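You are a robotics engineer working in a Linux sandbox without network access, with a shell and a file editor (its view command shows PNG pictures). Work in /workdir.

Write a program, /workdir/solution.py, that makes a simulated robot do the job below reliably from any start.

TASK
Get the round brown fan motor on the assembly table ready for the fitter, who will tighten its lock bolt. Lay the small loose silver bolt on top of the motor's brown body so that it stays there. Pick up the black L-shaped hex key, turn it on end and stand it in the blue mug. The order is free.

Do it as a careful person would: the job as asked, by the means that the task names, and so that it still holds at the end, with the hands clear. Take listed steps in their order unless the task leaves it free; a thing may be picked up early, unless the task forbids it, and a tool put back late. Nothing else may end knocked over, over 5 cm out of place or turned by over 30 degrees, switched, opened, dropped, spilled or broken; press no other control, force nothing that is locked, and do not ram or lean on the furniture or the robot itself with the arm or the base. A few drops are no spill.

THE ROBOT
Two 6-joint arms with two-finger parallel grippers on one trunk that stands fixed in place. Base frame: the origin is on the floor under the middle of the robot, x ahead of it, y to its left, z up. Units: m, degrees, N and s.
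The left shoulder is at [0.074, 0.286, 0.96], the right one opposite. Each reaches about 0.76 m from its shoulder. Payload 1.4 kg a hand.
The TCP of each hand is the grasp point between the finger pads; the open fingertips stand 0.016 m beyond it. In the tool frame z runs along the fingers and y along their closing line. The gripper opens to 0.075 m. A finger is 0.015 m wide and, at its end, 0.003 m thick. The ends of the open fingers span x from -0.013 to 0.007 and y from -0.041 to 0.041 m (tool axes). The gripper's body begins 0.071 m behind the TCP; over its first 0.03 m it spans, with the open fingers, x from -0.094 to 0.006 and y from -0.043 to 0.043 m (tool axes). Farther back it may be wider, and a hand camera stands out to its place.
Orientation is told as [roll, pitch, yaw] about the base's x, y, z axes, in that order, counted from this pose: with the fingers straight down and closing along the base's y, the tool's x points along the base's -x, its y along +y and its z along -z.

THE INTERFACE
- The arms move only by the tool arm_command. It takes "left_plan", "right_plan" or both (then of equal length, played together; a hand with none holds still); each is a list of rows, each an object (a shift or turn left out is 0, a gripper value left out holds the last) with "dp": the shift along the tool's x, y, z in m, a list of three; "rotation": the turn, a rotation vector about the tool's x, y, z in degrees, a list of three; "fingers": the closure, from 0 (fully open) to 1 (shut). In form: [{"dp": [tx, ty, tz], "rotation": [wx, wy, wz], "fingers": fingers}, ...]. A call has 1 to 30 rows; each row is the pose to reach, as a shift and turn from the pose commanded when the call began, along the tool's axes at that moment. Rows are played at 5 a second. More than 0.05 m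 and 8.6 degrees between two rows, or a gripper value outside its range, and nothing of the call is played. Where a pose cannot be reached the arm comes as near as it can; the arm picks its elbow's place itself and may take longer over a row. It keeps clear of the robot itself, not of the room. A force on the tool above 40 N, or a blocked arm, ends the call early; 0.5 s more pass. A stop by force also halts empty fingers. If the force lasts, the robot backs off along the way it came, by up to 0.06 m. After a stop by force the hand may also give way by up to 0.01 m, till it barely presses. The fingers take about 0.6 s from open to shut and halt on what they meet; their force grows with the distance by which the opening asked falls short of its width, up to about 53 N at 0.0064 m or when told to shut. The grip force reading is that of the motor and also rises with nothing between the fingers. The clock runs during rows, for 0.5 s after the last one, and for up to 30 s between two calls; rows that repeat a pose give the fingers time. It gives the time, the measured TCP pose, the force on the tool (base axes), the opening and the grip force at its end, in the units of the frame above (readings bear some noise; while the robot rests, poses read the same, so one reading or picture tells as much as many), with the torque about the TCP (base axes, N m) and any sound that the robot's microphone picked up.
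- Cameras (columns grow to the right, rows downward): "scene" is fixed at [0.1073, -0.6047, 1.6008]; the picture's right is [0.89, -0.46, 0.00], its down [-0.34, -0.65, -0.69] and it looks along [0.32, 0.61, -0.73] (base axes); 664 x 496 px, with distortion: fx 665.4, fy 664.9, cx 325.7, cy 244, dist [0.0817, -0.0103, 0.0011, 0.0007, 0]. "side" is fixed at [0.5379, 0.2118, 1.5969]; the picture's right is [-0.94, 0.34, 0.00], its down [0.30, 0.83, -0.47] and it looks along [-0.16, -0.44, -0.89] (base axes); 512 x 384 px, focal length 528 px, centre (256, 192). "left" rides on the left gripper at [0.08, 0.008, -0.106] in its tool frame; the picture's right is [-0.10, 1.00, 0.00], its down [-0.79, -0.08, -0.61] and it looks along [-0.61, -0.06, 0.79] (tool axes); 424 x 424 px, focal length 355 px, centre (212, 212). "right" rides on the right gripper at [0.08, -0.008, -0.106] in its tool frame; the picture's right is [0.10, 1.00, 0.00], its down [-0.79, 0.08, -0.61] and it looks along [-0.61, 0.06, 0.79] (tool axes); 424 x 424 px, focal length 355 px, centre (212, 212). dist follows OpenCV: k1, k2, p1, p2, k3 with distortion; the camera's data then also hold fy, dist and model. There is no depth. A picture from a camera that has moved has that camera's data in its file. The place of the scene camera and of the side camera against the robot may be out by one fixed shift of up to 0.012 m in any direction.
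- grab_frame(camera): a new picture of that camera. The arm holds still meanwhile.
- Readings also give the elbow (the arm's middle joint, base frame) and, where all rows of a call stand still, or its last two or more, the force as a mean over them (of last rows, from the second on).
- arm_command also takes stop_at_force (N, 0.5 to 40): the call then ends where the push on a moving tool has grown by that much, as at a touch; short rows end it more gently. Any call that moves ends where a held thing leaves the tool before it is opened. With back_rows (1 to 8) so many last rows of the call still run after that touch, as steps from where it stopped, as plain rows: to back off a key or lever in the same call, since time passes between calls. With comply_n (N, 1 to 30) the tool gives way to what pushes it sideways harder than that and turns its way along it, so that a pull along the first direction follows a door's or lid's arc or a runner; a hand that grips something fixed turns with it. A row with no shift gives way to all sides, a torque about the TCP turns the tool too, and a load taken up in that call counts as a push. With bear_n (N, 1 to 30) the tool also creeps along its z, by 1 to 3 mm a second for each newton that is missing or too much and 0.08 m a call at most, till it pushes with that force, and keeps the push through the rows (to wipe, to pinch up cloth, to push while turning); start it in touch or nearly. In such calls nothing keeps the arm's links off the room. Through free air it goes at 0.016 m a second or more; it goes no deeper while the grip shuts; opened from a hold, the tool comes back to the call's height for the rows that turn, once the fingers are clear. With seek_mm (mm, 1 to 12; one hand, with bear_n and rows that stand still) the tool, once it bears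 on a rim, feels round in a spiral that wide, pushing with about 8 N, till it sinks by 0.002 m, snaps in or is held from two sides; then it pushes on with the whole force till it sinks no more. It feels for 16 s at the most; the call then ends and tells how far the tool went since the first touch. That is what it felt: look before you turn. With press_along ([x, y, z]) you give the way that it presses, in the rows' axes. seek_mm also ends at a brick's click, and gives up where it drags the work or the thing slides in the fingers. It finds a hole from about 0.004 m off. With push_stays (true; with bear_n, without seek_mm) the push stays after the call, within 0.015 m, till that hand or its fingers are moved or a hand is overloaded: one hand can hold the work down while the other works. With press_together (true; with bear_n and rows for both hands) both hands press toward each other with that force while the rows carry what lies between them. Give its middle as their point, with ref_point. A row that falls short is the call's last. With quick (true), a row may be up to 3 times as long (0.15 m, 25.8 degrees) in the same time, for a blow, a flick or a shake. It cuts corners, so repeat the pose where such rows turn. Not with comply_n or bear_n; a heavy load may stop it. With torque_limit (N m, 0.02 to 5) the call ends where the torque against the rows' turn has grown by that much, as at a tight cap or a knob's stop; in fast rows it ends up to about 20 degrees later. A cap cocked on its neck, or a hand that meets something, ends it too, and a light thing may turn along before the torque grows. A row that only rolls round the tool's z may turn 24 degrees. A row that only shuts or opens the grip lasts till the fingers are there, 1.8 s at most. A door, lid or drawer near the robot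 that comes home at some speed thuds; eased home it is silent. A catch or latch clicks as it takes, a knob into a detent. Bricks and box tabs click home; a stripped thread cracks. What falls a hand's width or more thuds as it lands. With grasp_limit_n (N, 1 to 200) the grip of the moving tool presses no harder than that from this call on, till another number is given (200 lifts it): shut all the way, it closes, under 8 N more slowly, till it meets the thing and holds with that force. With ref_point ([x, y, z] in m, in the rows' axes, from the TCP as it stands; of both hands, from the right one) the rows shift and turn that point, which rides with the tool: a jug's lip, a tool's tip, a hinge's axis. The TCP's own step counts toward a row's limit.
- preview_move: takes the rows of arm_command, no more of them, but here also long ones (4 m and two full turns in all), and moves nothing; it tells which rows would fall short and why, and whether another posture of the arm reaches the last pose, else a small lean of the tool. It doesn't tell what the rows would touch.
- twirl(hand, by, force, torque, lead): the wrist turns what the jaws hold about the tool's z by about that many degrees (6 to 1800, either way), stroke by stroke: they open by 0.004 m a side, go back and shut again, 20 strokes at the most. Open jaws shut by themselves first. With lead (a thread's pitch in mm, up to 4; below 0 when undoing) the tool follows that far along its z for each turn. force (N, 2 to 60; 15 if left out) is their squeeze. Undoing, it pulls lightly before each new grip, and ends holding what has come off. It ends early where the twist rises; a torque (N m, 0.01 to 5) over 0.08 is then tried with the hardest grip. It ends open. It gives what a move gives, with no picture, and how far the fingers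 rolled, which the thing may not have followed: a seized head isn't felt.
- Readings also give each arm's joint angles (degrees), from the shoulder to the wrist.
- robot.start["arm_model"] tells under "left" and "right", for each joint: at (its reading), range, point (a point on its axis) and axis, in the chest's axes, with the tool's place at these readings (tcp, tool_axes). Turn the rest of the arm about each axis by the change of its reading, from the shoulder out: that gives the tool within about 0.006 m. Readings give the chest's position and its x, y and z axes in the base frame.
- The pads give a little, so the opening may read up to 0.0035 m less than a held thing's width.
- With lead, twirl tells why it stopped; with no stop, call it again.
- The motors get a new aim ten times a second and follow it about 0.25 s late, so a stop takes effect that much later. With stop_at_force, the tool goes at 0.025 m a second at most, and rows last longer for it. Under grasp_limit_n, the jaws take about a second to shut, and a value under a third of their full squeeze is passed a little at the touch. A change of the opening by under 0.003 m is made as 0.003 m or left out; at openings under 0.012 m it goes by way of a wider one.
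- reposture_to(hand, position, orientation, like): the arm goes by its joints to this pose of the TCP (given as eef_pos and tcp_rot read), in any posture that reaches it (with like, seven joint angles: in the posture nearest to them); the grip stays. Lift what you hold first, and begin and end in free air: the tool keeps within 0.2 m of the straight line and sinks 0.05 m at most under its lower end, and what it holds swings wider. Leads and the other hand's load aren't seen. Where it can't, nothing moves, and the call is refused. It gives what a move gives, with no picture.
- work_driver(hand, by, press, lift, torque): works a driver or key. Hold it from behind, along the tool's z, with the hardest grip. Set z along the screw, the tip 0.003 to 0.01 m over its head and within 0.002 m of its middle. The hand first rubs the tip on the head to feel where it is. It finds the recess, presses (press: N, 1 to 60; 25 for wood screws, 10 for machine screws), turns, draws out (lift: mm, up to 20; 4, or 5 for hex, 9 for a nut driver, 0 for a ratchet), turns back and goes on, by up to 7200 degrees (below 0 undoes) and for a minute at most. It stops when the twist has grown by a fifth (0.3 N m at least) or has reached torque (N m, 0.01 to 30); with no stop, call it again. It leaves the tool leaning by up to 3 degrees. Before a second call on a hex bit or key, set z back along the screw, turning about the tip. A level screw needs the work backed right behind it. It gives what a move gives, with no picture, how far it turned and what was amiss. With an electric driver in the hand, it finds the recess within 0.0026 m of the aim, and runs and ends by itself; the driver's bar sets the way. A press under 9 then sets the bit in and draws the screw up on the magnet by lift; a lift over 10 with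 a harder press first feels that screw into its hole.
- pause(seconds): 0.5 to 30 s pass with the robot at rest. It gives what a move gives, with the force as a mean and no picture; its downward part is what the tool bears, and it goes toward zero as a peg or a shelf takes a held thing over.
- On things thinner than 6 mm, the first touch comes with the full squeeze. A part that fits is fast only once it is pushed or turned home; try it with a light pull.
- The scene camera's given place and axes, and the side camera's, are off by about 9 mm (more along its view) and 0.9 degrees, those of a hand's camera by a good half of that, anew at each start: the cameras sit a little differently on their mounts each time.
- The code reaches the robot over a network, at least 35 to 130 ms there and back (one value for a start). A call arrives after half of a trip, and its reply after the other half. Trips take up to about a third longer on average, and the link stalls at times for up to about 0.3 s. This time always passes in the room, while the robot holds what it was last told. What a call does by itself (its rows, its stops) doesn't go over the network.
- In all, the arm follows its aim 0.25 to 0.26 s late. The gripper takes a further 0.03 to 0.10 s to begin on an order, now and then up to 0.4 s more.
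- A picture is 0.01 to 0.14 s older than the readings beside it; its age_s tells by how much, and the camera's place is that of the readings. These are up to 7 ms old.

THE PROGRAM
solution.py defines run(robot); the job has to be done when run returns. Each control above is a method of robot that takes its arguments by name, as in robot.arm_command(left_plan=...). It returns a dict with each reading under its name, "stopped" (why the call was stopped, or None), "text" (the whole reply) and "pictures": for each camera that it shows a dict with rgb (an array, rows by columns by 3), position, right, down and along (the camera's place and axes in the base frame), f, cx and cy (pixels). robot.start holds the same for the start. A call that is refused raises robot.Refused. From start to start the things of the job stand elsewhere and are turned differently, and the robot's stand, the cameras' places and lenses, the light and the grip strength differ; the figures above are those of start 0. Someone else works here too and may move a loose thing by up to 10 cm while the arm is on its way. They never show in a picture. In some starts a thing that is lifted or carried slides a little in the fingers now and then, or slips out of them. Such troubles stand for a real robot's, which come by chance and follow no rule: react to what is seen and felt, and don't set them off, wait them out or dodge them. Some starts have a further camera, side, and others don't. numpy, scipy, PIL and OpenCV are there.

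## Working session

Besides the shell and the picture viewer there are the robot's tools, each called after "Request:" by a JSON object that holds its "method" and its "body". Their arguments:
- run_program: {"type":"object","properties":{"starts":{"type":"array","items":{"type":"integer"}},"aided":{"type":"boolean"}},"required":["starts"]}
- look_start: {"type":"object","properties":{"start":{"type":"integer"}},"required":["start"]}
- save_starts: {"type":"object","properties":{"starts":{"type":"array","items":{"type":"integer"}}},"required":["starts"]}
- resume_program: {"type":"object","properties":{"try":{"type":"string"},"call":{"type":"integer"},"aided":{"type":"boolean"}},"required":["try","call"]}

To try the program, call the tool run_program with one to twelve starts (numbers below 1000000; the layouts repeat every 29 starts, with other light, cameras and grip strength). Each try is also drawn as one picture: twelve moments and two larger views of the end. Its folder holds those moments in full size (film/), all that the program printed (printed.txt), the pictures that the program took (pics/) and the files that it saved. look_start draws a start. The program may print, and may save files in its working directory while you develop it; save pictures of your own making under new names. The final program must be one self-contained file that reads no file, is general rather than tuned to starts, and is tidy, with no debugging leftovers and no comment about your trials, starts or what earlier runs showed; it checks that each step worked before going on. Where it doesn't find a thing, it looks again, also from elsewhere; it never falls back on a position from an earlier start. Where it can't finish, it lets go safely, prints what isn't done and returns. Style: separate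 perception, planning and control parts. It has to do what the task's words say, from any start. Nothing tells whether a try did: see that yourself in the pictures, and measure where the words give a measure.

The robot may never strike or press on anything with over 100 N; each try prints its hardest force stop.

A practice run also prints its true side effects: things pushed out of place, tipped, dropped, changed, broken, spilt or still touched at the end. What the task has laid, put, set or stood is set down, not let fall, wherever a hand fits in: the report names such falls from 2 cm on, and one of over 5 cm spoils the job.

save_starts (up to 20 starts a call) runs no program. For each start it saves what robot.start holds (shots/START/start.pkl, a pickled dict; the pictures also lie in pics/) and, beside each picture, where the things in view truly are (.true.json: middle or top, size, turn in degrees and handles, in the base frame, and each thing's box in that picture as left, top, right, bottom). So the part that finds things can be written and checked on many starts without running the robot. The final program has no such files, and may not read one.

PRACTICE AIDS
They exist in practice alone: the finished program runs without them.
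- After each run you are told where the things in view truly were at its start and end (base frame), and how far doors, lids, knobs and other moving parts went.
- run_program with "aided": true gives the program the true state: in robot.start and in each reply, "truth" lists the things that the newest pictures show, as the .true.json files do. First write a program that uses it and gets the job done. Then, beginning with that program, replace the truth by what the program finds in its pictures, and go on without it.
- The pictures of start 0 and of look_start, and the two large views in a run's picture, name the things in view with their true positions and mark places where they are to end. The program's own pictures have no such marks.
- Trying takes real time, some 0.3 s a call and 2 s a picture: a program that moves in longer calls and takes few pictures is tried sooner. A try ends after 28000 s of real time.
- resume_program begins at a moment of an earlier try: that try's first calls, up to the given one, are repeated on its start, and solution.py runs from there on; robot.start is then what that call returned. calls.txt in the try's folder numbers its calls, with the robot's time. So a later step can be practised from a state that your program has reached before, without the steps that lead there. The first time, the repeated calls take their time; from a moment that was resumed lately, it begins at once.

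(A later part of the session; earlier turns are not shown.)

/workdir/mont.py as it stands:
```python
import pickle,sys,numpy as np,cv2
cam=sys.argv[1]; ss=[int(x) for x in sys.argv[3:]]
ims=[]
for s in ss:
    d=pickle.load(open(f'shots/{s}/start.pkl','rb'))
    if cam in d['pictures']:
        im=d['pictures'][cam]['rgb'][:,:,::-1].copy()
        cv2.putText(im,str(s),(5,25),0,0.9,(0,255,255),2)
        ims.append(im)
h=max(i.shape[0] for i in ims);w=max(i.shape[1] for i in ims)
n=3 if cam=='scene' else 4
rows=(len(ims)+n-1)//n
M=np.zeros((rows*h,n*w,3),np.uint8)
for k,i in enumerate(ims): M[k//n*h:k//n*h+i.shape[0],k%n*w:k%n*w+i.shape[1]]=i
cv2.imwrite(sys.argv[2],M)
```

View /workdir/view/a.png

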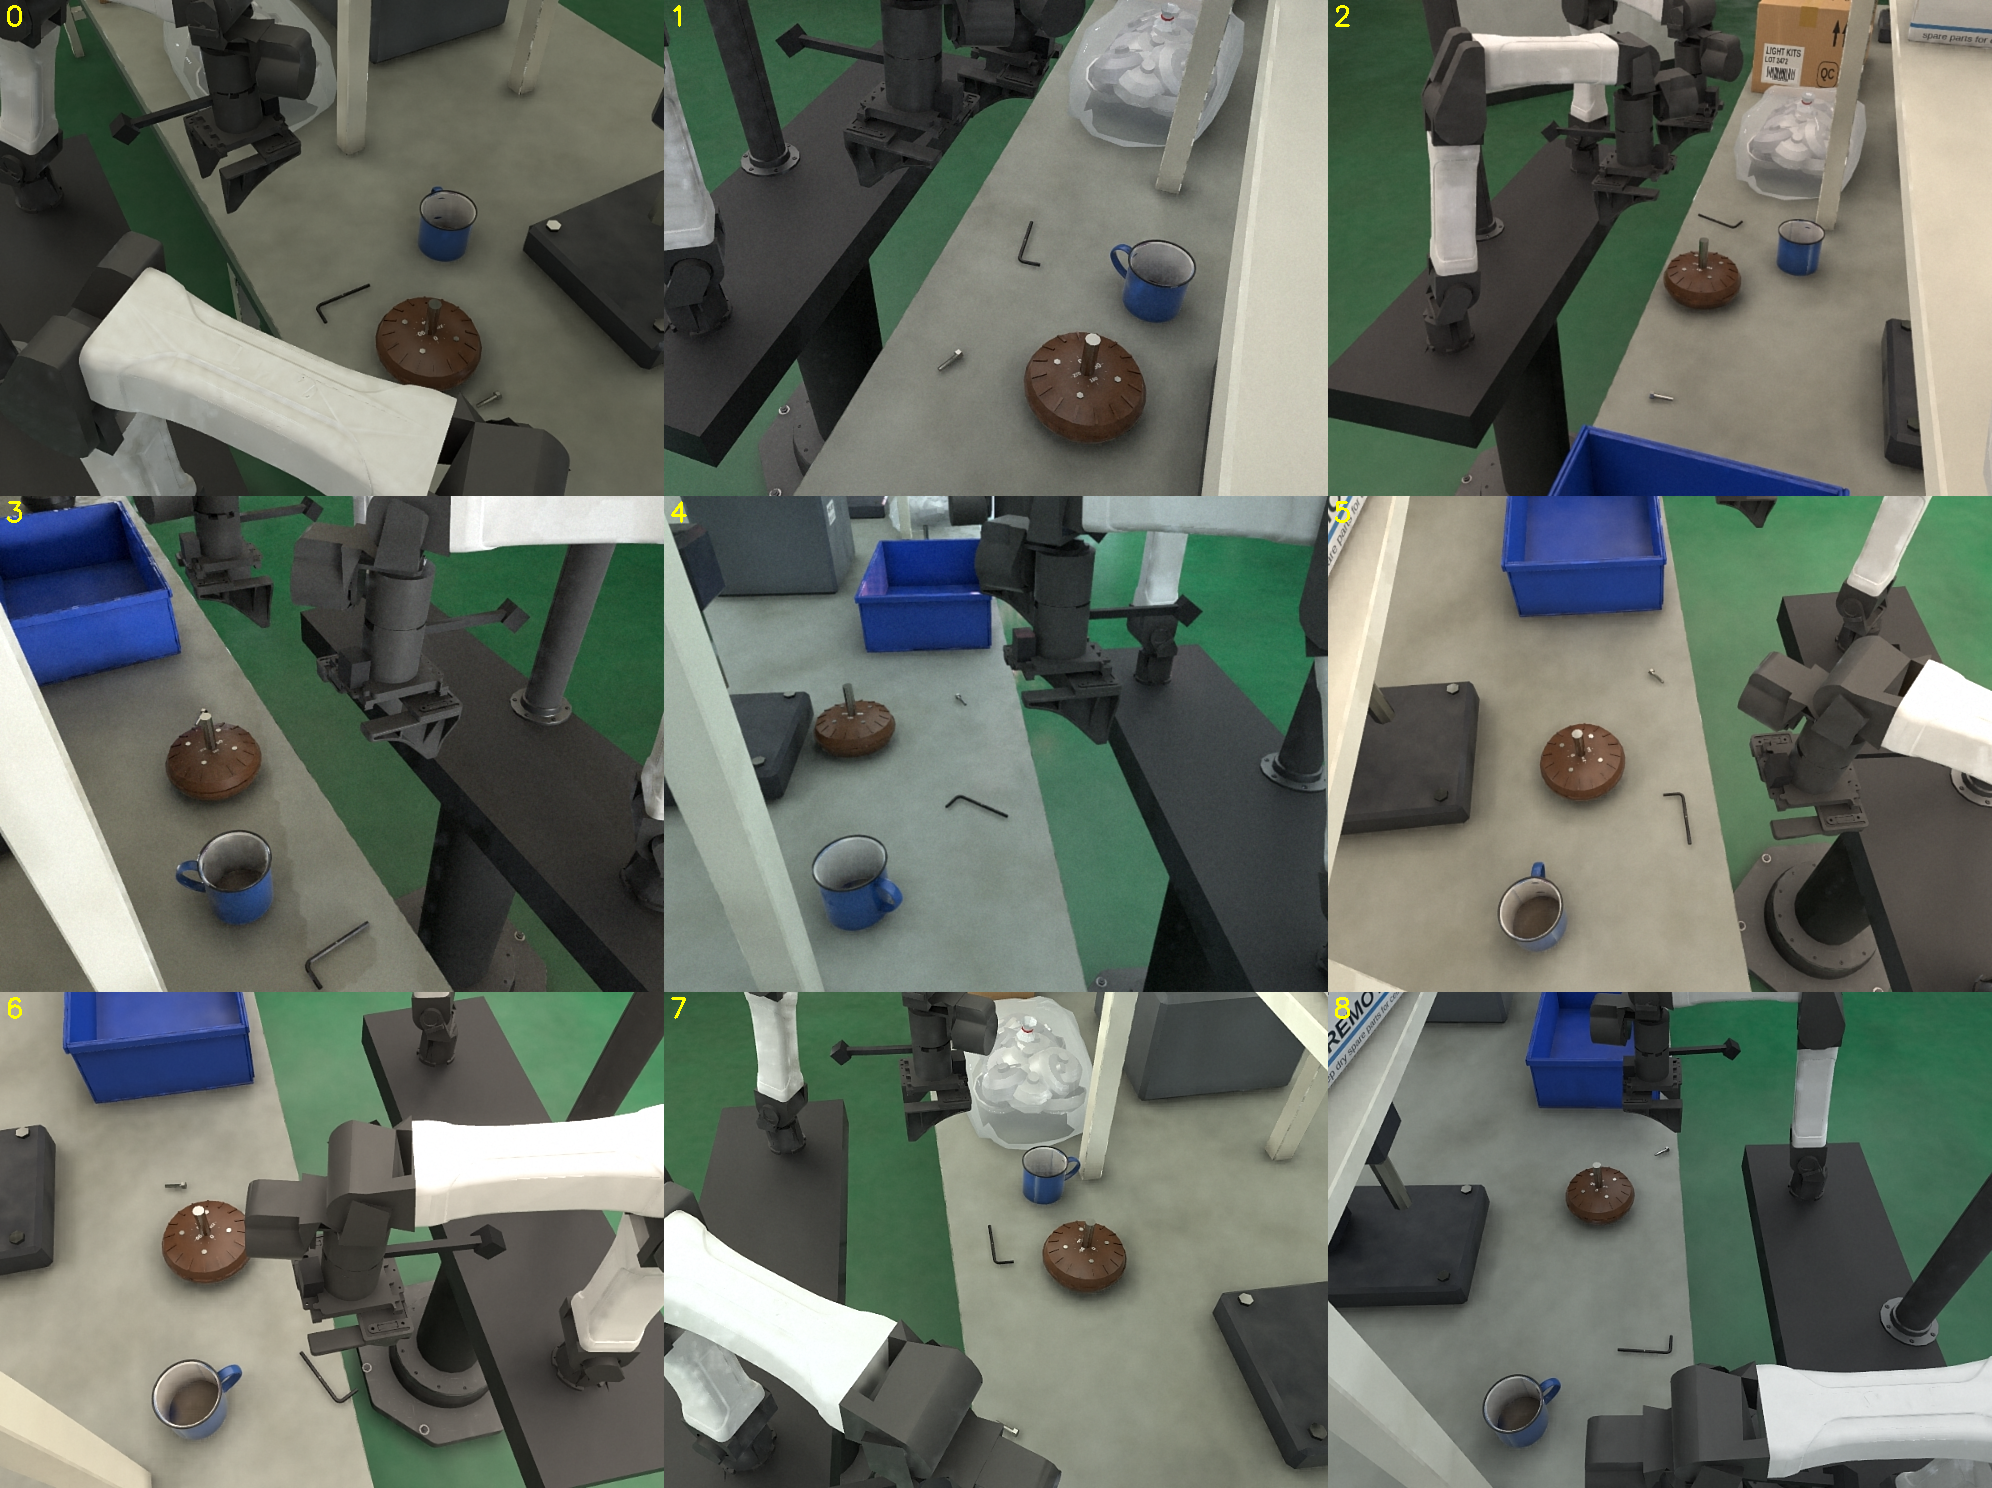

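View /workdir/view/b.png

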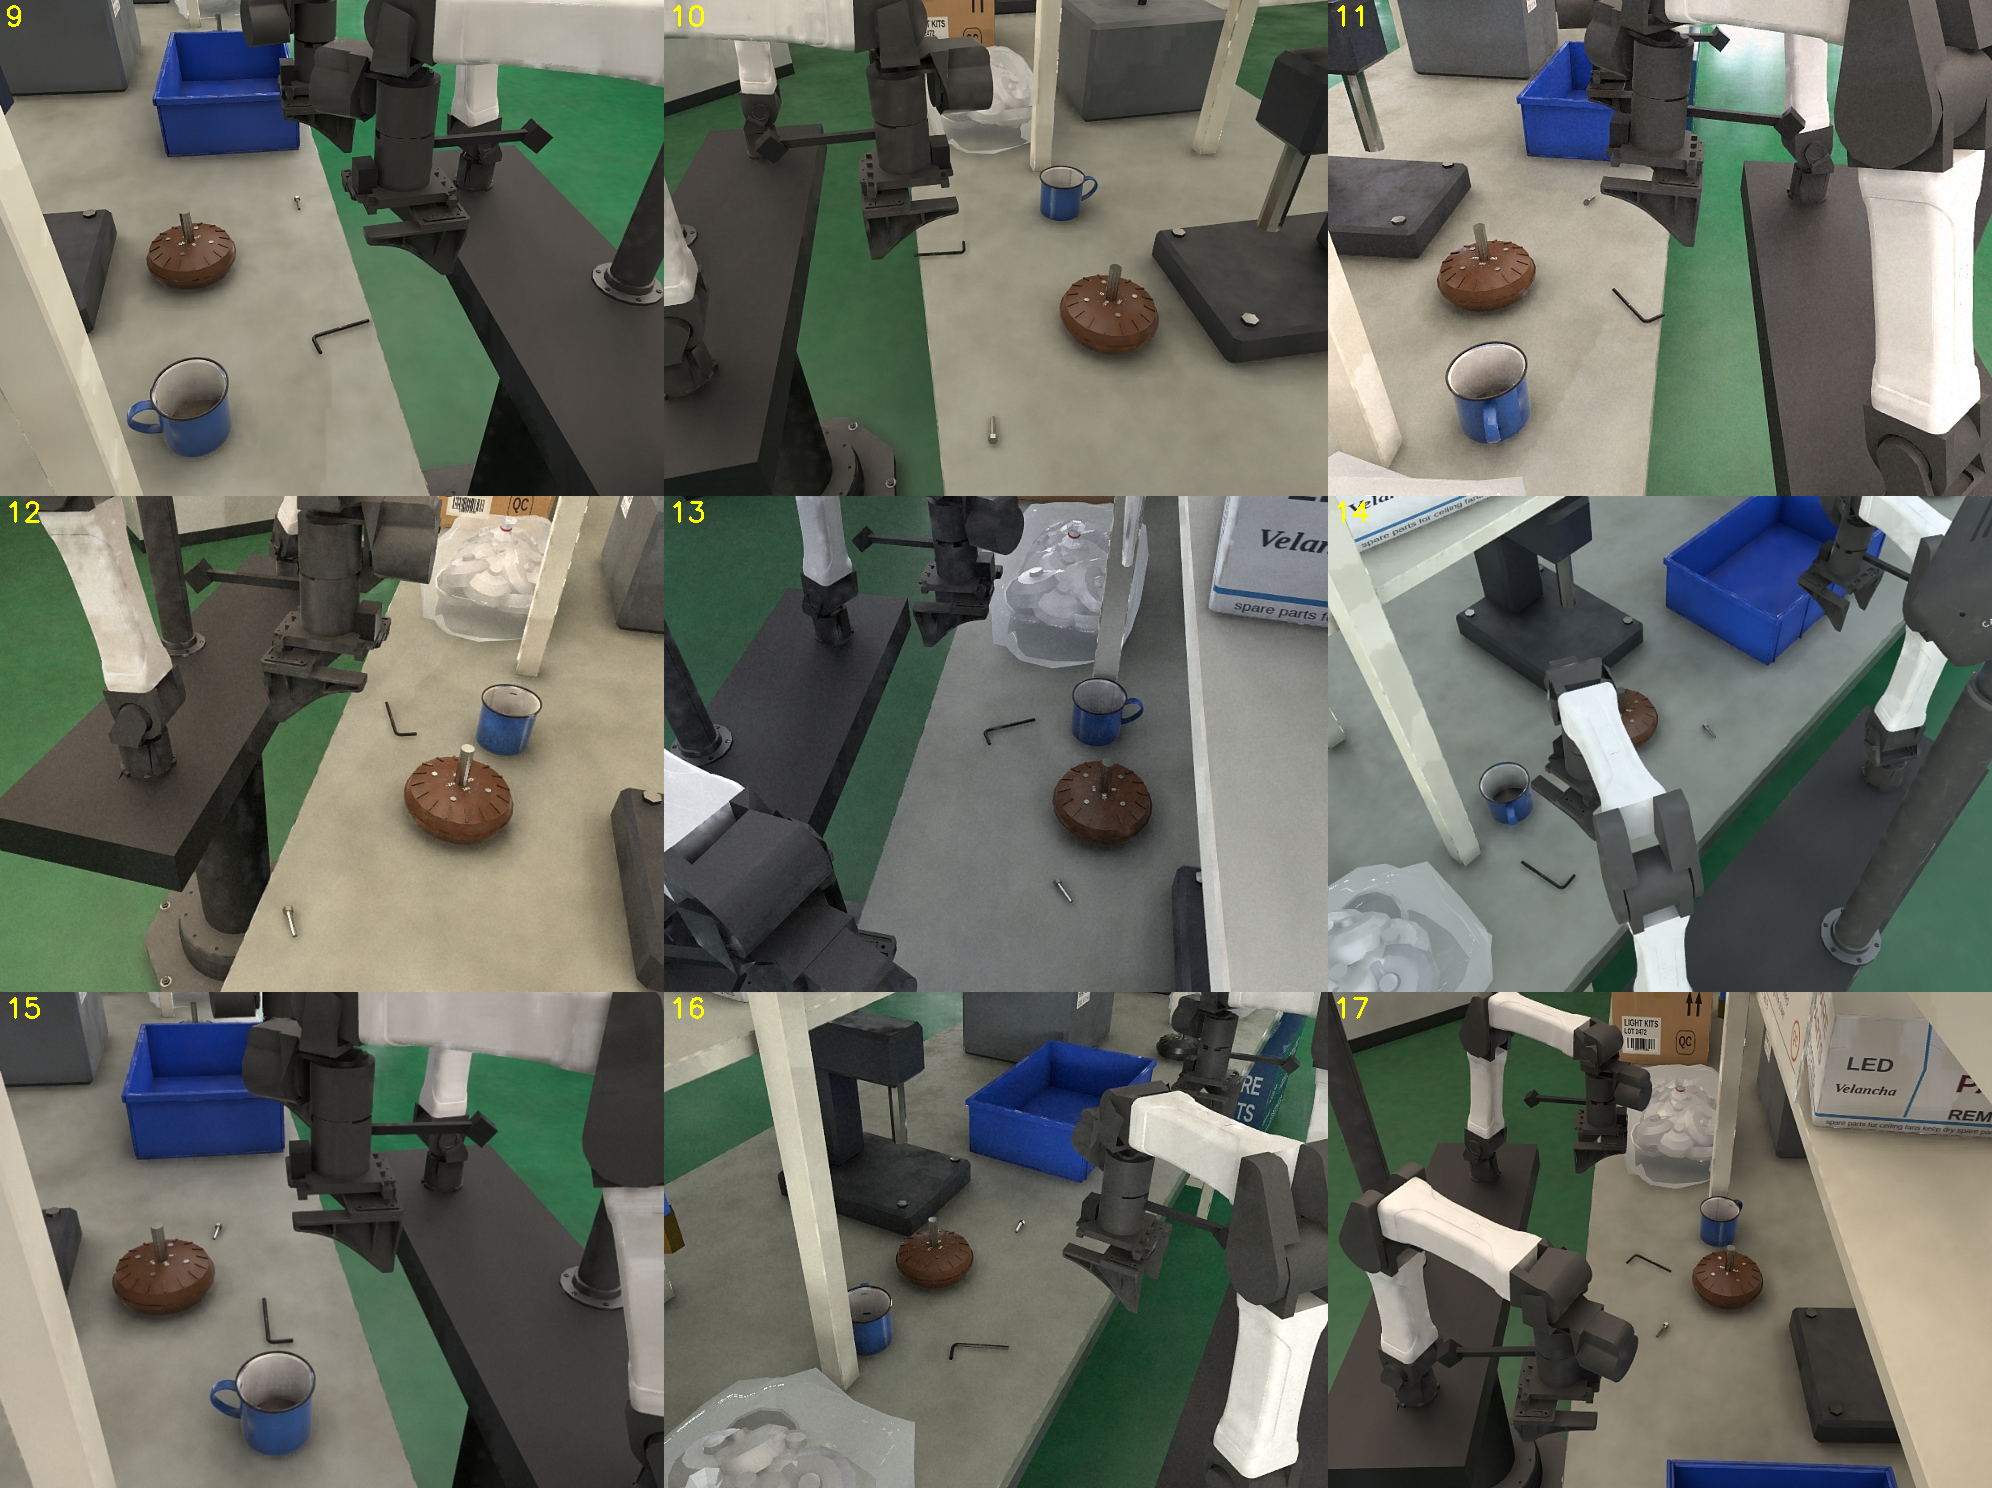

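Request:
{"method": "save_starts", "body": {"starts": [20,21,22,23,24,25,26,27,28,29,30,31,58,59,1000,2001,3002,4003,5004,6005]}}

```text
shots/20: start.pkl, pics/000_scene.true.json, pics/000_right.true.json, pics/000_left.true.json, pics/000_side.true.json
shots/21: start.pkl, pics/000_scene.true.json, pics/000_right.true.json, pics/000_left.true.json, pics/000_side.true.json
shots/22: start.pkl, pics/000_scene.true.json, pics/000_right.true.json, pics/000_left.true.json, pics/000_side.true.json
shots/23: start.pkl, pics/000_scene.true.json, pics/000_right.true.json, pics/000_left.true.json, pics/000_side.true.json
shots/24: start.pkl, pics/000_scene.true.json, pics/000_right.true.json, pics/000_left.true.json, pics/000_side.true.json
shots/25: start.pkl, pics/000_scene.true.json, pics/000_right.true.json, pics/000_left.true.json, pics/000_side.true.json
shots/26: start.pkl, pics/000_scene.true.json, pics/000_right.true.json, pics/000_left.true.json, pics/000_side.true.json
shots/27: start.pkl, pics/000_scene.true.json, pics/000_right.true.json, pics/000_left.true.json, pics/000_side.true.json
shots/28: start.pkl, pics/000_scene.true.json, pics/000_right.true.json, pics/000_left.true.json, pics/000_side.true.json
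shots/29: start.pkl, pics/000_scene.true.json, pics/000_right.true.json, pics/000_left.true.json, pics/000_side.true.json
shots/30: start.pkl, pics/000_scene.true.json, pics/000_right.true.json, pics/000_left.true.json, pics/000_side.true.json
shots/31: start.pkl, pics/000_scene.true.json, pics/000_right.true.json, pics/000_left.true.json, pics/000_side.true.json
shots/58: start.pkl, pics/000_scene.true.json, pics/000_right.true.json, pics/000_left.true.json, pics/000_side.true.json
shots/59: start.pkl, pics/000_scene.true.json, pics/000_right.true.json, pics/000_left.true.json, pics/000_side.true.json
shots/1000: start.pkl, pics/000_scene.true.json, pics/000_right.true.json, pics/000_left.true.json, pics/000_side.true.json
shots/2001: start.pkl, pics/000_scene.true.json, pics/000_right.true.json, pics/000_left.true.json, pics/000_side.true.json
shots/3002: start.pkl, pics/000_scene.true.json, pics/000_right.true.json, pics/000_left.true.json, pics/000_side.true.json
shots/4003: start.pkl, pics/000_scene.true.json, pics/000_right.true.json, pics/000_left.true.json, pics/000_side.true.json
shots/5004: start.pkl, pics/000_scene.true.json, pics/000_right.true.json, pics/000_left.true.json, pics/000_side.true.json
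shots/6005: start.pkl, pics/000_scene.true.json, pics/000_right.true.json, pics/000_left.true.json, pics/000_side.true.json
```

```bash
cd /workdir; cat > show_truth.py <<'E'
import pickle,json,glob,os,sys
import numpy as np
for s in sorted(int(x) for x in os.listdir('shots')):
    if s<int(sys.argv[1]): continue
    d=pickle.load(open(f'shots/{s}/start.pkl','rb'))
    th={}
    for c in d['pictures']:
        f=f'shots/{s}/pics/000_{c}.true.json'
        if os.path.exists(f):
            for t in json.load(open(f))['things']:
                th[t['name']]=t
    print(s,s%29,len(d['pictures']),np.round(d['pictures']['scene']['position'],2),' '.join(f"{n[:7]}{t.get('centre',t.get('top'))}{t['yaw']:.0f}".replace(' ','') for n,t in th.items() if n!='enamel mug' or 'mug' not in th))
E
python3 show_truth.py 20; python3 mont.py scene view/a.png 20 21 22 23 24 25 26 27 28
```

```text
20 20 4 [ 0.64 -0.65  1.59] mountin[0.445,-0.222,0.784]35 fanmot[0.536,-0.011,0.837]98 hexkey[0.347,0.076,0.782]41 enamel[0.583,0.151,0.82]172 partst[0.487,-0.708,0.85]-91
21 21 4 [0.46 0.55 1.53] mountin[0.387,-0.223,0.784]-8 fanmot[0.353,-0.057,0.837]92 hexkey[0.321,0.295,0.782]117 mug[0.448,0.19,0.784]27
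22 22 4 [0.23 0.76 1.79] mountin[0.499,-0.198,0.784]121 fanmot[0.553,-0.052,0.837]81 hexkey[0.453,0.131,0.782]-57 enamel[0.522,0.255,0.82]167
23 23 4 [0.41 0.56 1.41] mountin[0.373,-0.339,0.784]169 fanmot[0.375,-0.148,0.837]162 hexkey[0.362,0.139,0.782]-84 mug[0.542,0.139,0.784]69
24 24 4 [0.17 0.56 1.46] mountin[0.297,-0.142,0.784]142 fanmot[0.54,-0.015,0.837]165 hexkey[0.323,0.241,0.782]159 enamel[0.53,0.177,0.82]-109 partst[0.517,-0.7,0.85]-91
25 25 4 [ 0.65 -0.68  1.4 ] mountin[0.383,-0.232,0.784]7 fanmot[0.661,-0.133,0.837]-61 hexkey[0.546,0.086,0.782]58 mug[0.665,0.102,0.784]-29
26 26 4 [ 0.45 -0.97  1.79] mountin[0.56,-0.266,0.784]-116 fanmot[0.62,-0.022,0.837]13 hexkey[0.492,0.144,0.782]86 mug[0.662,0.24,0.784]0
27 27 4 [0.55 0.55 1.45] mountin[0.419,-0.167,0.784]91 fanmot[0.489,0.024,0.837]-83 hexkey[0.357,0.182,0.782]-81 mug[0.528,0.198,0.784]-177 partst[0.452,-0.7,0.85]-91
28 28 4 [ 0.24 -0.82  1.95] mountin[0.456,-0.296,0.784]-115 fanmot[0.597,-0.126,0.837]-143 hexkey[0.443,0.004,0.782]-77 mug[0.431,0.166,0.784]128
29 0 4 [ 0.35 -0.59  1.54] mountin[0.499,-0.289,0.784]179 fanmot[0.469,-0.188,0.837]175 hexkey[0.413,-0.058,0.782]179 mug[0.61,-0.023,0.784]70
30 1 4 [ 0.24 -0.92  1.71] mountin[0.343,-0.21,0.784]-118 fanmot[0.515,-0.2,0.837]46 hexkey[0.379,0.044,0.782]-85 enamel[0.554,-0.006,0.82]159
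31 2 4 [0.51 0.68 1.4 ] mountin[0.385,-0.265,0.784]4 fanmot[0.39,0.019,0.837]-13 hexkey[0.377,0.283,0.782]-22 mug[0.555,0.151,0.784]75
58 0 4 [ 0.56 -0.53  1.55] mountin[0.499,-0.289,0.784]179 fanmot[0.469,-0.188,0.837]175 hexkey[0.413,-0.058,0.782]179 mug[0.61,-0.023,0.784]70
59 1 4 [ 0.46 -0.59  1.54] mountin[0.343,-0.21,0.784]-118 fanmot[0.515,-0.2,0.837]46 hexkey[0.379,0.044,0.782]-85 mug[0.568,-0.011,0.784]159
1000 14 4 [ 0.46 -0.56  1.49] mountin[0.387,-0.233,0.784]165 fanmot[0.531,-0.127,0.837]32 hexkey[0.416,0.196,0.782]-175 mug[0.563,0.148,0.784]146
2001 0 4 [ 0.38 -0.67  1.39] mountin[0.499,-0.289,0.784]179 fanmot[0.469,-0.188,0.837]175 hexkey[0.413,-0.058,0.782]179 mug[0.61,-0.023,0.784]70 baleof[0.516,0.567,0.871]-93
3002 15 4 [0.32 0.55 1.41] mountin[0.444,-0.321,0.784]74 fanmot[0.522,-0.183,0.837]117 hexkey[0.368,-0.088,0.782]88 enamel[0.404,0.091,0.82]-11
4003 1 4 [0.44 0.46 1.46] mountin[0.343,-0.21,0.784]-118 fanmot[0.515,-0.2,0.837]46 hexkey[0.379,0.044,0.782]-85 enamel[0.554,-0.006,0.82]159
5004 16 4 [ 0.39 -0.69  1.57] mountin[0.585,-0.236,0.784]97 fanmot[0.667,-0.037,0.837]-94 hexkey[0.488,0.117,0.782]23 mug[0.667,0.176,0.784]-54
6005 2 4 [ 0.34 -0.59  1.51] mountin[0.385,-0.265,0.784]4 fanmot[0.39,0.019,0.837]-13 hexkey[0.377,0.283,0.782]-22 enamel[0.559,0.165,0.82]75
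```

View /workdir/view/a.png

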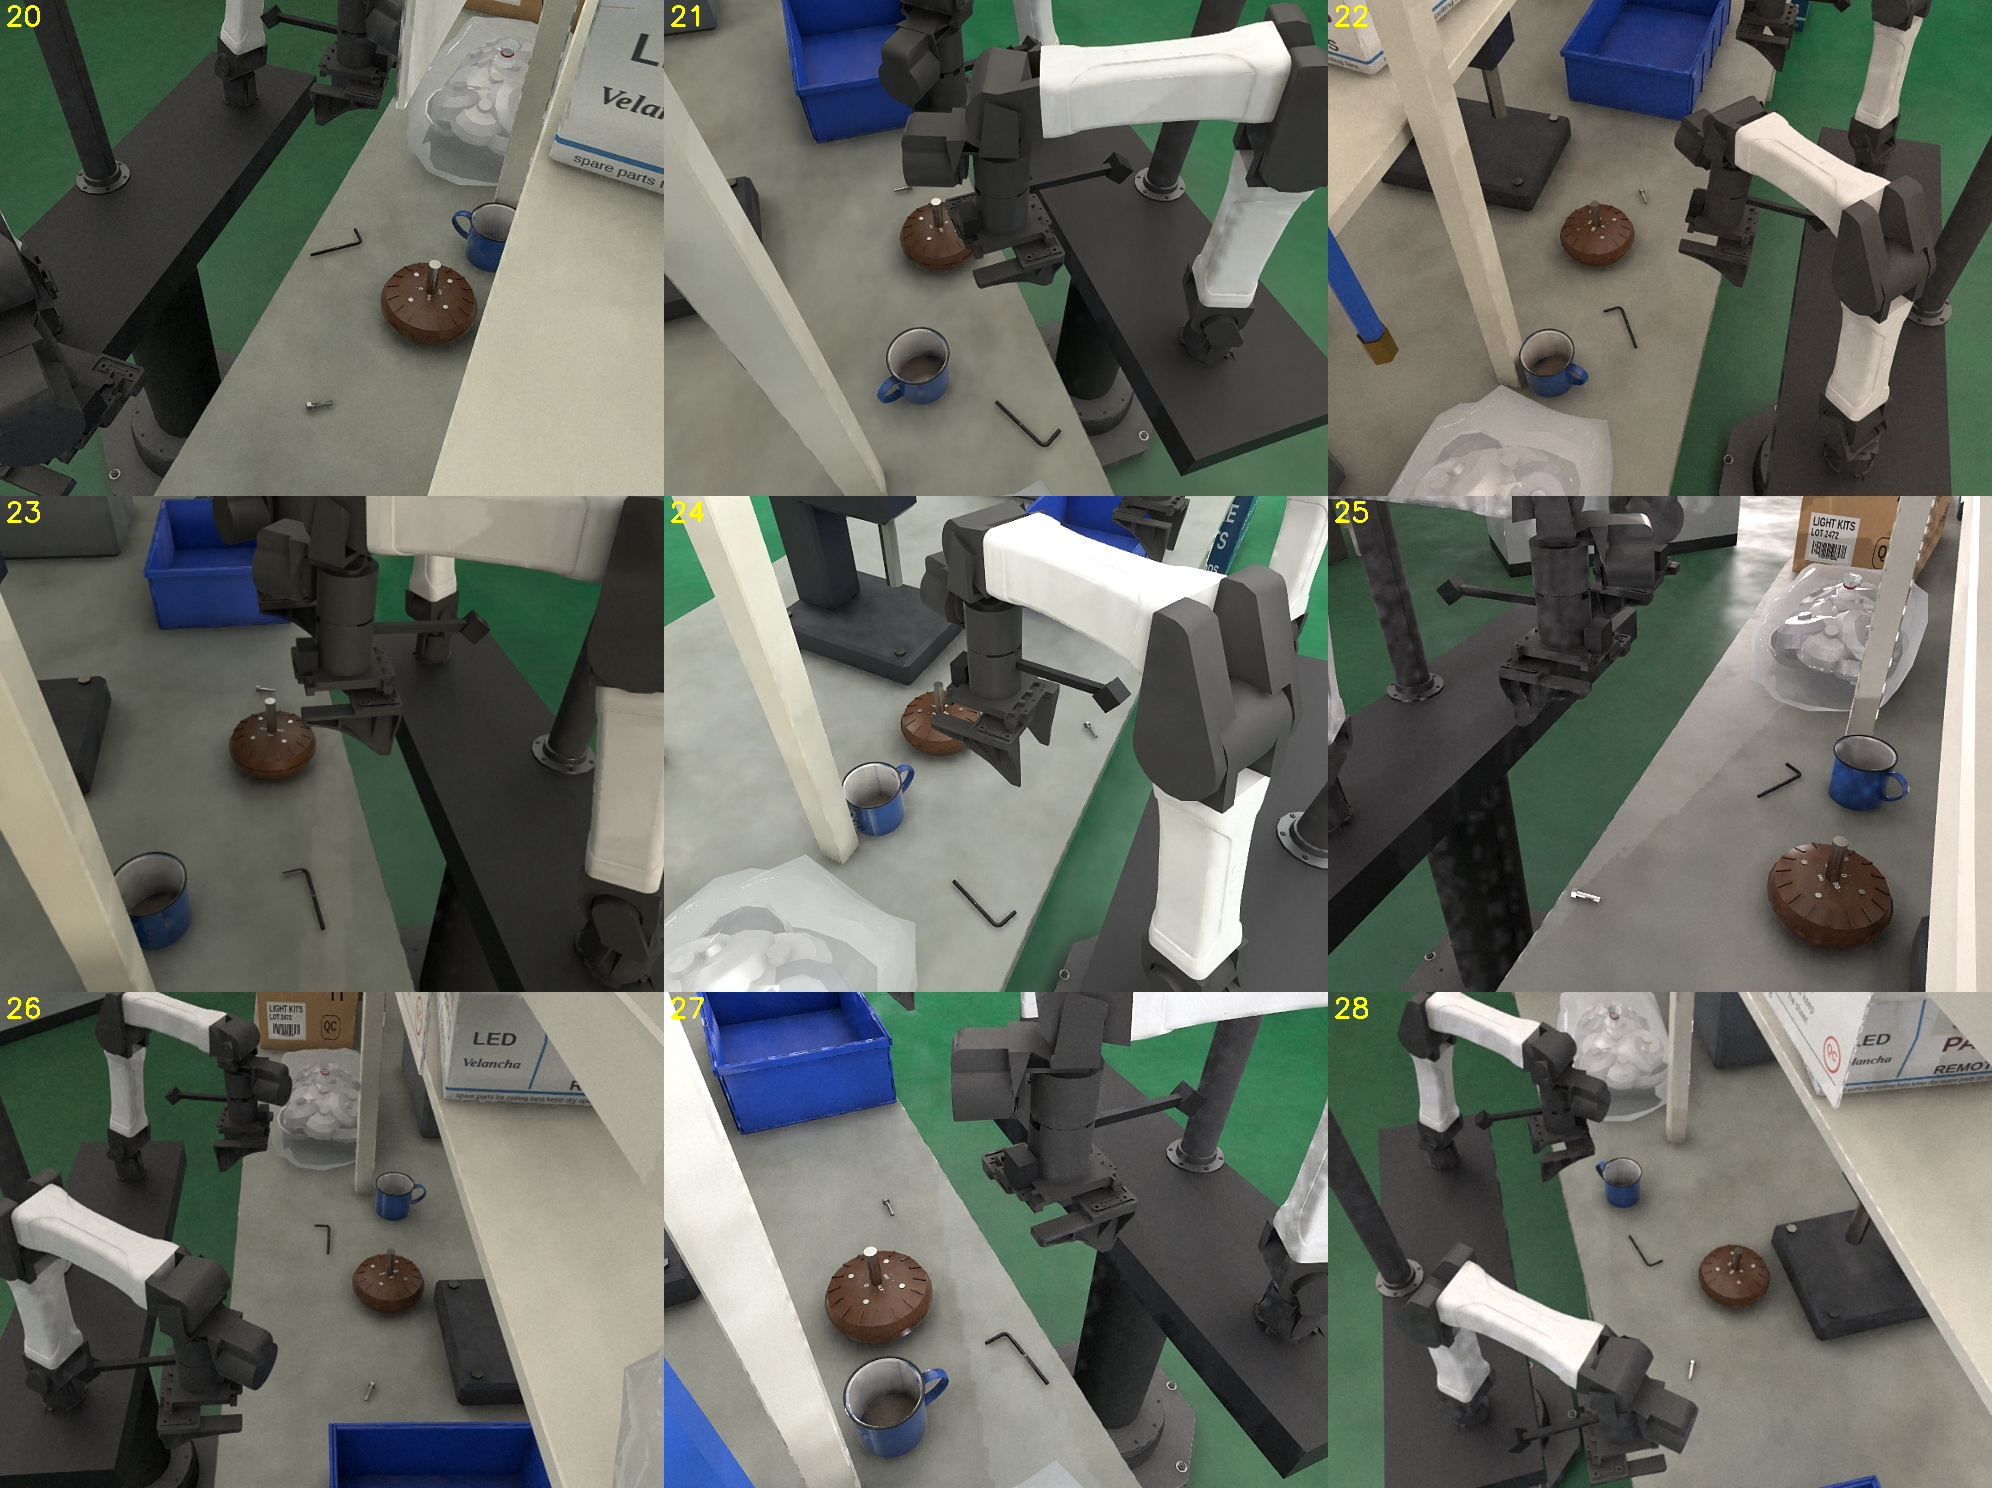

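```bash
cd /workdir; cat > lib.py <<'E'
import numpy as np, cv2, pickle, json, os
from scipy.spatial.transform import Rotation as Rot
R0=np.diag([-1.,1.,-1.])
def rot_from_reading(rpy): return Rot.from_euler('xyz',rpy,degrees=True).as_matrix()@R0
def reading_from_rot(R): return Rot.from_matrix(R@R0.T).as_euler('xyz',degrees=True)
def rv(axis,deg): 
    a=np.asarray(axis,float); return Rot.from_rotvec(a/np.linalg.norm(a)*np.radians(deg)).as_matrix()
def tool_rot(yaw,lean=0.,roll=0.):
    "lean>0: fingers point away from the camera side (forward at yaw 0)"
    return rv([0,0,1],yaw)@rv([0,1,0],-lean)@rv([1,0,0],roll)@R0
class Kin:
    def __init__(s,start,hand):
        m=start['arm_model'][hand]; s.idx=[0,1,3,4,5,6]
        c=np.array(start['chest position'])
        s.at=np.array(m['at'])[s.idx]; s.rng=np.array(m['range'])[s.idx]
        s.pt=np.array(m['point'])[s.idx]+c; s.ax=np.array(m['axis'])[s.idx]; s.ax/=np.linalg.norm(s.ax,axis=1)[:,None]
        s.tcp=np.array(m['tcp'])+c; s.R=Rot.from_matrix(np.array(m['tool_axes']).T).as_matrix()
    def fk(s,q):
        R=np.eye(3);t=np.zeros(3);P=[];A=[]
        for i in range(6):
            P.append(R@s.pt[i]+t);A.append(R@s.ax[i])
            Ri=cv2.Rodrigues(s.ax[i]*np.radians(q[i]-s.at[i]))[0]
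            t=t+R@(s.pt[i]-Ri@s.pt[i]);R=R@Ri
        return R@s.tcp+t,R@s.R,np.array(P),np.array(A)
    def ik(s,p,R,q0,it=60,lim=True):
        q=np.array(q0,float)
        for k in range(it):
            pp,RR,P,A=s.fk(q)
            e=np.r_[p-pp,0.2*cv2.Rodrigues(R@RR.T)[0].ravel()]
            if np.linalg.norm(e)<2e-4: break
            J=np.r_[np.cross(A,pp-P).T,0.2*A.T]
            dq=np.degrees(J.T@np.linalg.solve(J@J.T+1e-4*np.eye(6),e))
            q=q+dq*min(1,20/np.abs(dq).max())
            if lim:q=np.clip(q,s.rng[:,0],s.rng[:,1])
        return q,np.linalg.norm(e)
    def margin(s,q): return np.minimum(q-s.rng[:,0],s.rng[:,1]-q).min()
def project(p,X):
    X=np.asarray(X,float)-p['position']; z=X@p['along']; x=X@p['right']/z; y=X@p['down']/z
    if 'dist' in p:
        k1,k2,p1,p2,k3=p['dist']; r=x*x+y*y; g=1+k1*r+k2*r*r+k3*r**3
        x,y=x*g+2*p1*x*y+p2*(r+2*x*x),y*g+p1*(r+2*y*y)+2*p2*x*y
    return np.stack([x*p['f']+p['cx'],y*p.get('fy',p['f'])+p['cy']],-1)
def ray(p,uv):
    uv=np.asarray(uv,float)
    K=np.array([[p['f'],0,p['cx']],[0,p.get('fy',p['f']),p['cy']],[0,0,1]])
    n=cv2.undistortPoints(uv.reshape(-1,1,2),K,np.asarray(p.get('dist',np.zeros(5)),float)).reshape(uv.shape)
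    return n[...,:1]*p['right']+n[...,1:]*p['down']+p['along']
def on_plane(p,uv,z):
    d=ray(p,uv); return p['position']+d*((z-p['position'][2])/d[...,2:])
def load(s): return pickle.load(open(f'/workdir/shots/{s}/start.pkl','rb'))
def truth(s):
    th={}
    for t in json.load(open(f'/workdir/shots/{s}/pics/000_scene.true.json'))['things']: th[t['name']]=t
    return th
def mont(ims,n,fn):
    h=max(i.shape[0] for i in ims);w=max(i.shape[1] for i in ims)
    M=np.zeros(((len(ims)+n-1)//n*h,n*w,3),np.uint8)
    for k,i in enumerate(ims):
        if i.ndim==2:i=np.dstack([i]*3)
        M[k//n*h:k//n*h+i.shape[0],k%n*w:k%n*w+i.shape[1]]=i
    cv2.imwrite(fn,M[:,:,::-1])
E
cat > t1.py <<'E'
from lib import *
def P(s,c,uv,z=0.78): return on_plane(load(s)['pictures'][c],uv,z).round(3)
print('post foot', P(0,'scene',[350,153]),P(1,'scene',[1168-664,190]),P(12,'scene',[528,674-496]),P(22,'scene',[1513-1328,385]),P(24,'scene',[842-664,860-496]),P(7,'scene',[1090-664,1176-992]),P(26,'scene',[366,1190-992]),P(21,'scene',[870-664,485]))
print('second post',P(0,'scene',[520,92]),P(7,'scene',[1278-664,1158-992]))
print('table edge',P(0,'scene',[200,190]),P(1,'scene',[900-664,330]),P(12,'scene',[330,750-496]),P(22,'scene',[1690-1328,360]),P(24,'scene',[1060-664,880-496]),P(7,'scene',[955-664,1240-992]),P(26,'scene',[240,1250-992]),P(21,'scene',[1060-664,400]))
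print('press corner',P(0,'scene',[524,245]),P(10,'scene',[1154-664,255]),P(10,'scene',[1228-664,362]),P(26,'scene',[442,1400-992]))
# shelf edge seen in several cameras: print x at several heights
for s,uv in [(1,[1225-664,250]),(20,[490,300]),(25,[1935-1328,800-496]),(26,[470,1280-992]),(13,[1200-664,800-496]),(28,[1850-1328,1180-992]),(17,[1860-1328,1300-992]),(2,[1900-1328,250])]:
    print(s,[P(s,'scene',uv,z)[0] for z in (1.1,1.2,1.3,1.4)],load(s)['pictures']['scene']['position'])
ims=[]
for s in [0,1,6,22,25,26]:
    d=load(s)
    X,Y=np.meshgrid(np.arange(1.1,0.1,-.0025),np.arange(.7,-.8,-.0025),indexing='ij')
    G=np.dstack([X,Y,X*0+.78]); 
    for c in ['scene']:
        p=d['pictures'][c]; uv=project(p,G).astype('f4'); im=cv2.remap(p['rgb'],uv[...,0],uv[...,1],1)
        im[::40,::2]=(255,255,0); im[::2,::40]=(255,255,0); cv2.putText(im,str(s),(5,25),0,0.9,(255,0,0),2); ims.append(im)
mont(ims,3,'view/a.png')
E
python3 t1.py
```

```text
post foot [0.619 0.274 0.78 ] [0.549 0.227 0.78 ] [0.565 0.231 0.78 ] [0.601 0.27  0.78 ] [0.561 0.286 0.78 ] [0.666 0.206 0.78 ] [0.599 0.309 0.78 ] [0.554 0.309 0.78 ]
second post [1.038 0.284 0.78 ] [1.062 0.201 0.78 ]
table edge [0.324 0.307 0.78 ] [ 0.258 -0.188  0.78 ] [ 0.257 -0.094  0.78 ] [0.321 0.147 0.78 ] [0.263 0.167 0.78 ] [0.374 0.074 0.78 ] [0.303 0.107 0.78 ] [0.266 0.281 0.78 ]
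press corner [ 0.759 -0.076  0.78 ] [ 0.77  -0.075  0.78 ] [ 0.767 -0.328  0.78 ] [ 0.68  -0.295  0.78 ]
1 [np.float64(0.602), np.float64(0.587), np.float64(0.573), np.float64(0.558)] [ 0.5499 -0.6516  1.4559]
20 [np.float64(0.629), np.float64(0.63), np.float64(0.631), np.float64(0.633)] [ 0.6356 -0.6473  1.5932]
25 [np.float64(0.704), np.float64(0.687), np.float64(0.67), np.float64(0.653)] [ 0.6528 -0.6824  1.402 ]
26 [np.float64(0.68), np.float64(0.646), np.float64(0.612), np.float64(0.578)] [ 0.4465 -0.9716  1.7853]
13 [np.float64(0.646), np.float64(0.621), np.float64(0.596), np.float64(0.571)] [ 0.5234 -0.6177  1.5901]
28 [np.float64(0.757), np.float64(0.696), np.float64(0.635), np.float64(0.574)] [ 0.2401 -0.8168  1.9483]
17 [np.float64(0.727), np.float64(0.683), np.float64(0.638), np.float64(0.594)] [ 0.4278 -0.9522  1.7775]
2 [np.float64(0.669), np.float64(0.645), np.float64(0.621), np.float64(0.597)] [ 0.561  -0.9748  1.5471]
```

View /workdir/view/a.png

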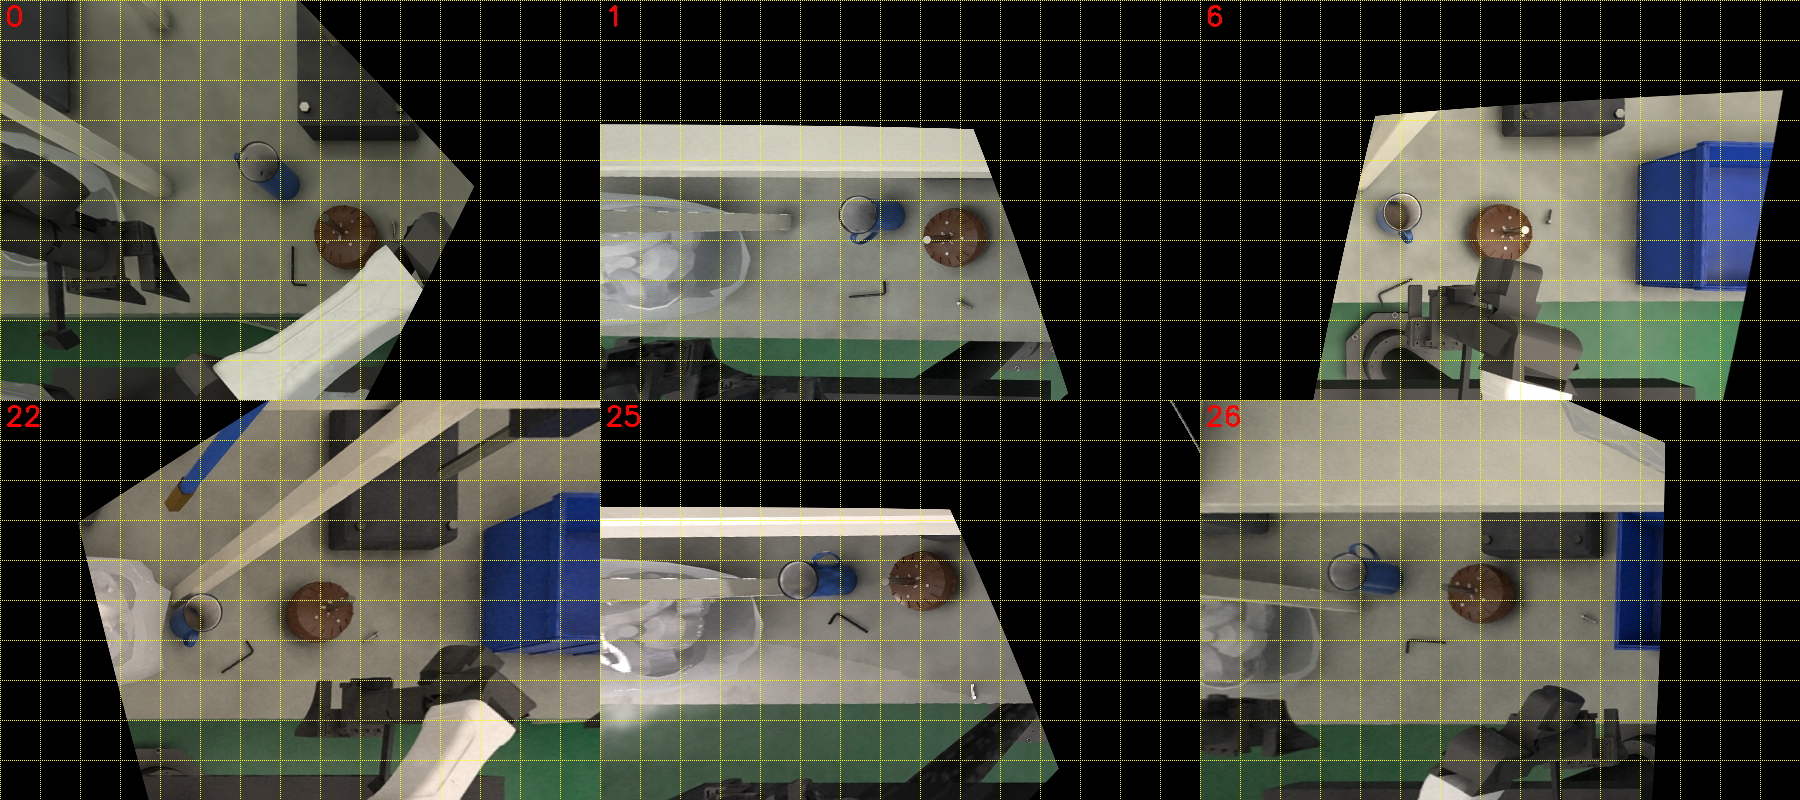

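```bash
cd /workdir; cat > t2.py <<'E'
from lib import *
d=load(0)
for hand,pts in [('left',[(0.33,0.27,0.79),(0.35,-0.05,0.79),(0.41,0.1,0.79),(0.41,0.1,0.88),(0.52,0.1,0.79),(0.66,0.2,0.88),(0.55,0,0.88),(0.41,0.1,0.95)]),('right',[(0.3,-0.42,0.79),(0.3,-0.14,0.79),(0.56,-0.16,0.79),(0.62,-0.03,0.85),(0.35,0.0,0.85),(0.52,0.02,0.92)])]:
    K=Kin(d,hand)
    for p in pts:
        print(hand,p)
        for lean in (-35,-20,0,30,55):
            s=''
            for yaw in range(-180,180,15):
                R=tool_rot(yaw,lean); best=None
                az=np.degrees(np.arctan2(p[1]-K.pt[0][1],p[0]-0.06))
                sg=-1 if hand=='left' else 1
                rel=(yaw-az+180)%360-180
                q0=[sg*az,40,70,45,90,np.clip(rel*(-sg),-110,110)]
                q,e=K.ik(np.array(p),R,q0)
                s+='.' if e>1e-3 else str(min(9,int(K.margin(q)/4)))
            print('   %4d'%lean,s[:12],s[12:])
E
python3 t2.py
```

```text
left (0.33, 0.27, 0.79)
    -35 ...389986433 334689994...
    -20 ...269999877 778999962...
      0 ....37999999 999999730...
     30 .....1697655 5567862.....
     55 ......05520. .02560......
left (0.35, -0.05, 0.79)
    -35 .494........ ..2851......
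    -20 .3763....... .25840......
      0 .25877666666 77873.......
     30 ..2699999999 9983........
     55 ...389999999 985.........
left (0.41, 0.1, 0.79)
    -35 ..38840..... ..04883.....
    -20 ..2697531... 1357962.....
      0 ..0489999999 9999840.....
     30 ...059999999 999951......
     55 ....06899777 89860.......
left (0.41, 0.1, 0.88)
    -35 ..3841...... ...0483.....
    -20 ..26631..... ..13562.....
      0 ..0466555545 5556640.....
     30 ...058999999 999851......
     55 ....06899989 99860.......
left (0.52, 0.1, 0.79)
    -35 ..055....... .....64.....
    -20 ..0460...... ....263.....
      0 ...26532.... ..24562.....
     30 ....26999999 999962......
     55 .....5899999 99984.......
left (0.66, 0.2, 0.88)
    -35 ............ ............
    -20 ............ ............
      0 ............ ............
     30 ............ ............
     55 ........9999 9998........
left (0.55, 0, 0.88)
    -35 ..2......... ......1.....
    -20 ............ ......1.....
      0 ............ ............
     30 ........8999 7...........
     55 ......999999 999.........
left (0.41, 0.1, 0.95)
    -35 ..351....... ....153.....
    -20 ..2420...... ....242.....
      0 ..0322111101 1112230.....
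     30 ....14799999 99741.......
     55 .....4899999 9984........
right (0.3, -0.42, 0.79)
    -35 .05999754333 35689973....
    -20 ..3799998777 88999951....
      0 ..0489999999 9999962.....
     30 ....37876555 567951......
     55 .....17410.. 1364........
right (0.3, -0.14, 0.79)
    -35 ......499975 322224689972
    -20 ......379998 776678999950
      0 ......048999 99999999962.
     30 ........3798 7666779951..
     55 .........285 21002475....
right (0.56, -0.16, 0.79)
    -35 .....16..... ........72..
    -20 .....152.... .......061..
      0 .....0431... ......1340..
     30 .......27999 99999972....
     55 ........7999 9999998.....
right (0.62, -0.03, 0.85)
    -35 ............ ............
    -20 ............ ............
      0 ............ ............
     30 ............ ............
     55 ..........49 999999......
right (0.35, 0.0, 0.85)
    -35 .......3751. ........1583
    -20 .......26742 .......14662
      0 .......04776 665555667741
     30 ........0499 99999999951.
     55 .........068 9998999971..
right (0.52, 0.02, 0.92)
    -35 ......0..... ..........3.
    -20 ......0..... ............
      0 ............ ............
     30 ............ 578873......
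     55 ..........69 9999999.....
```

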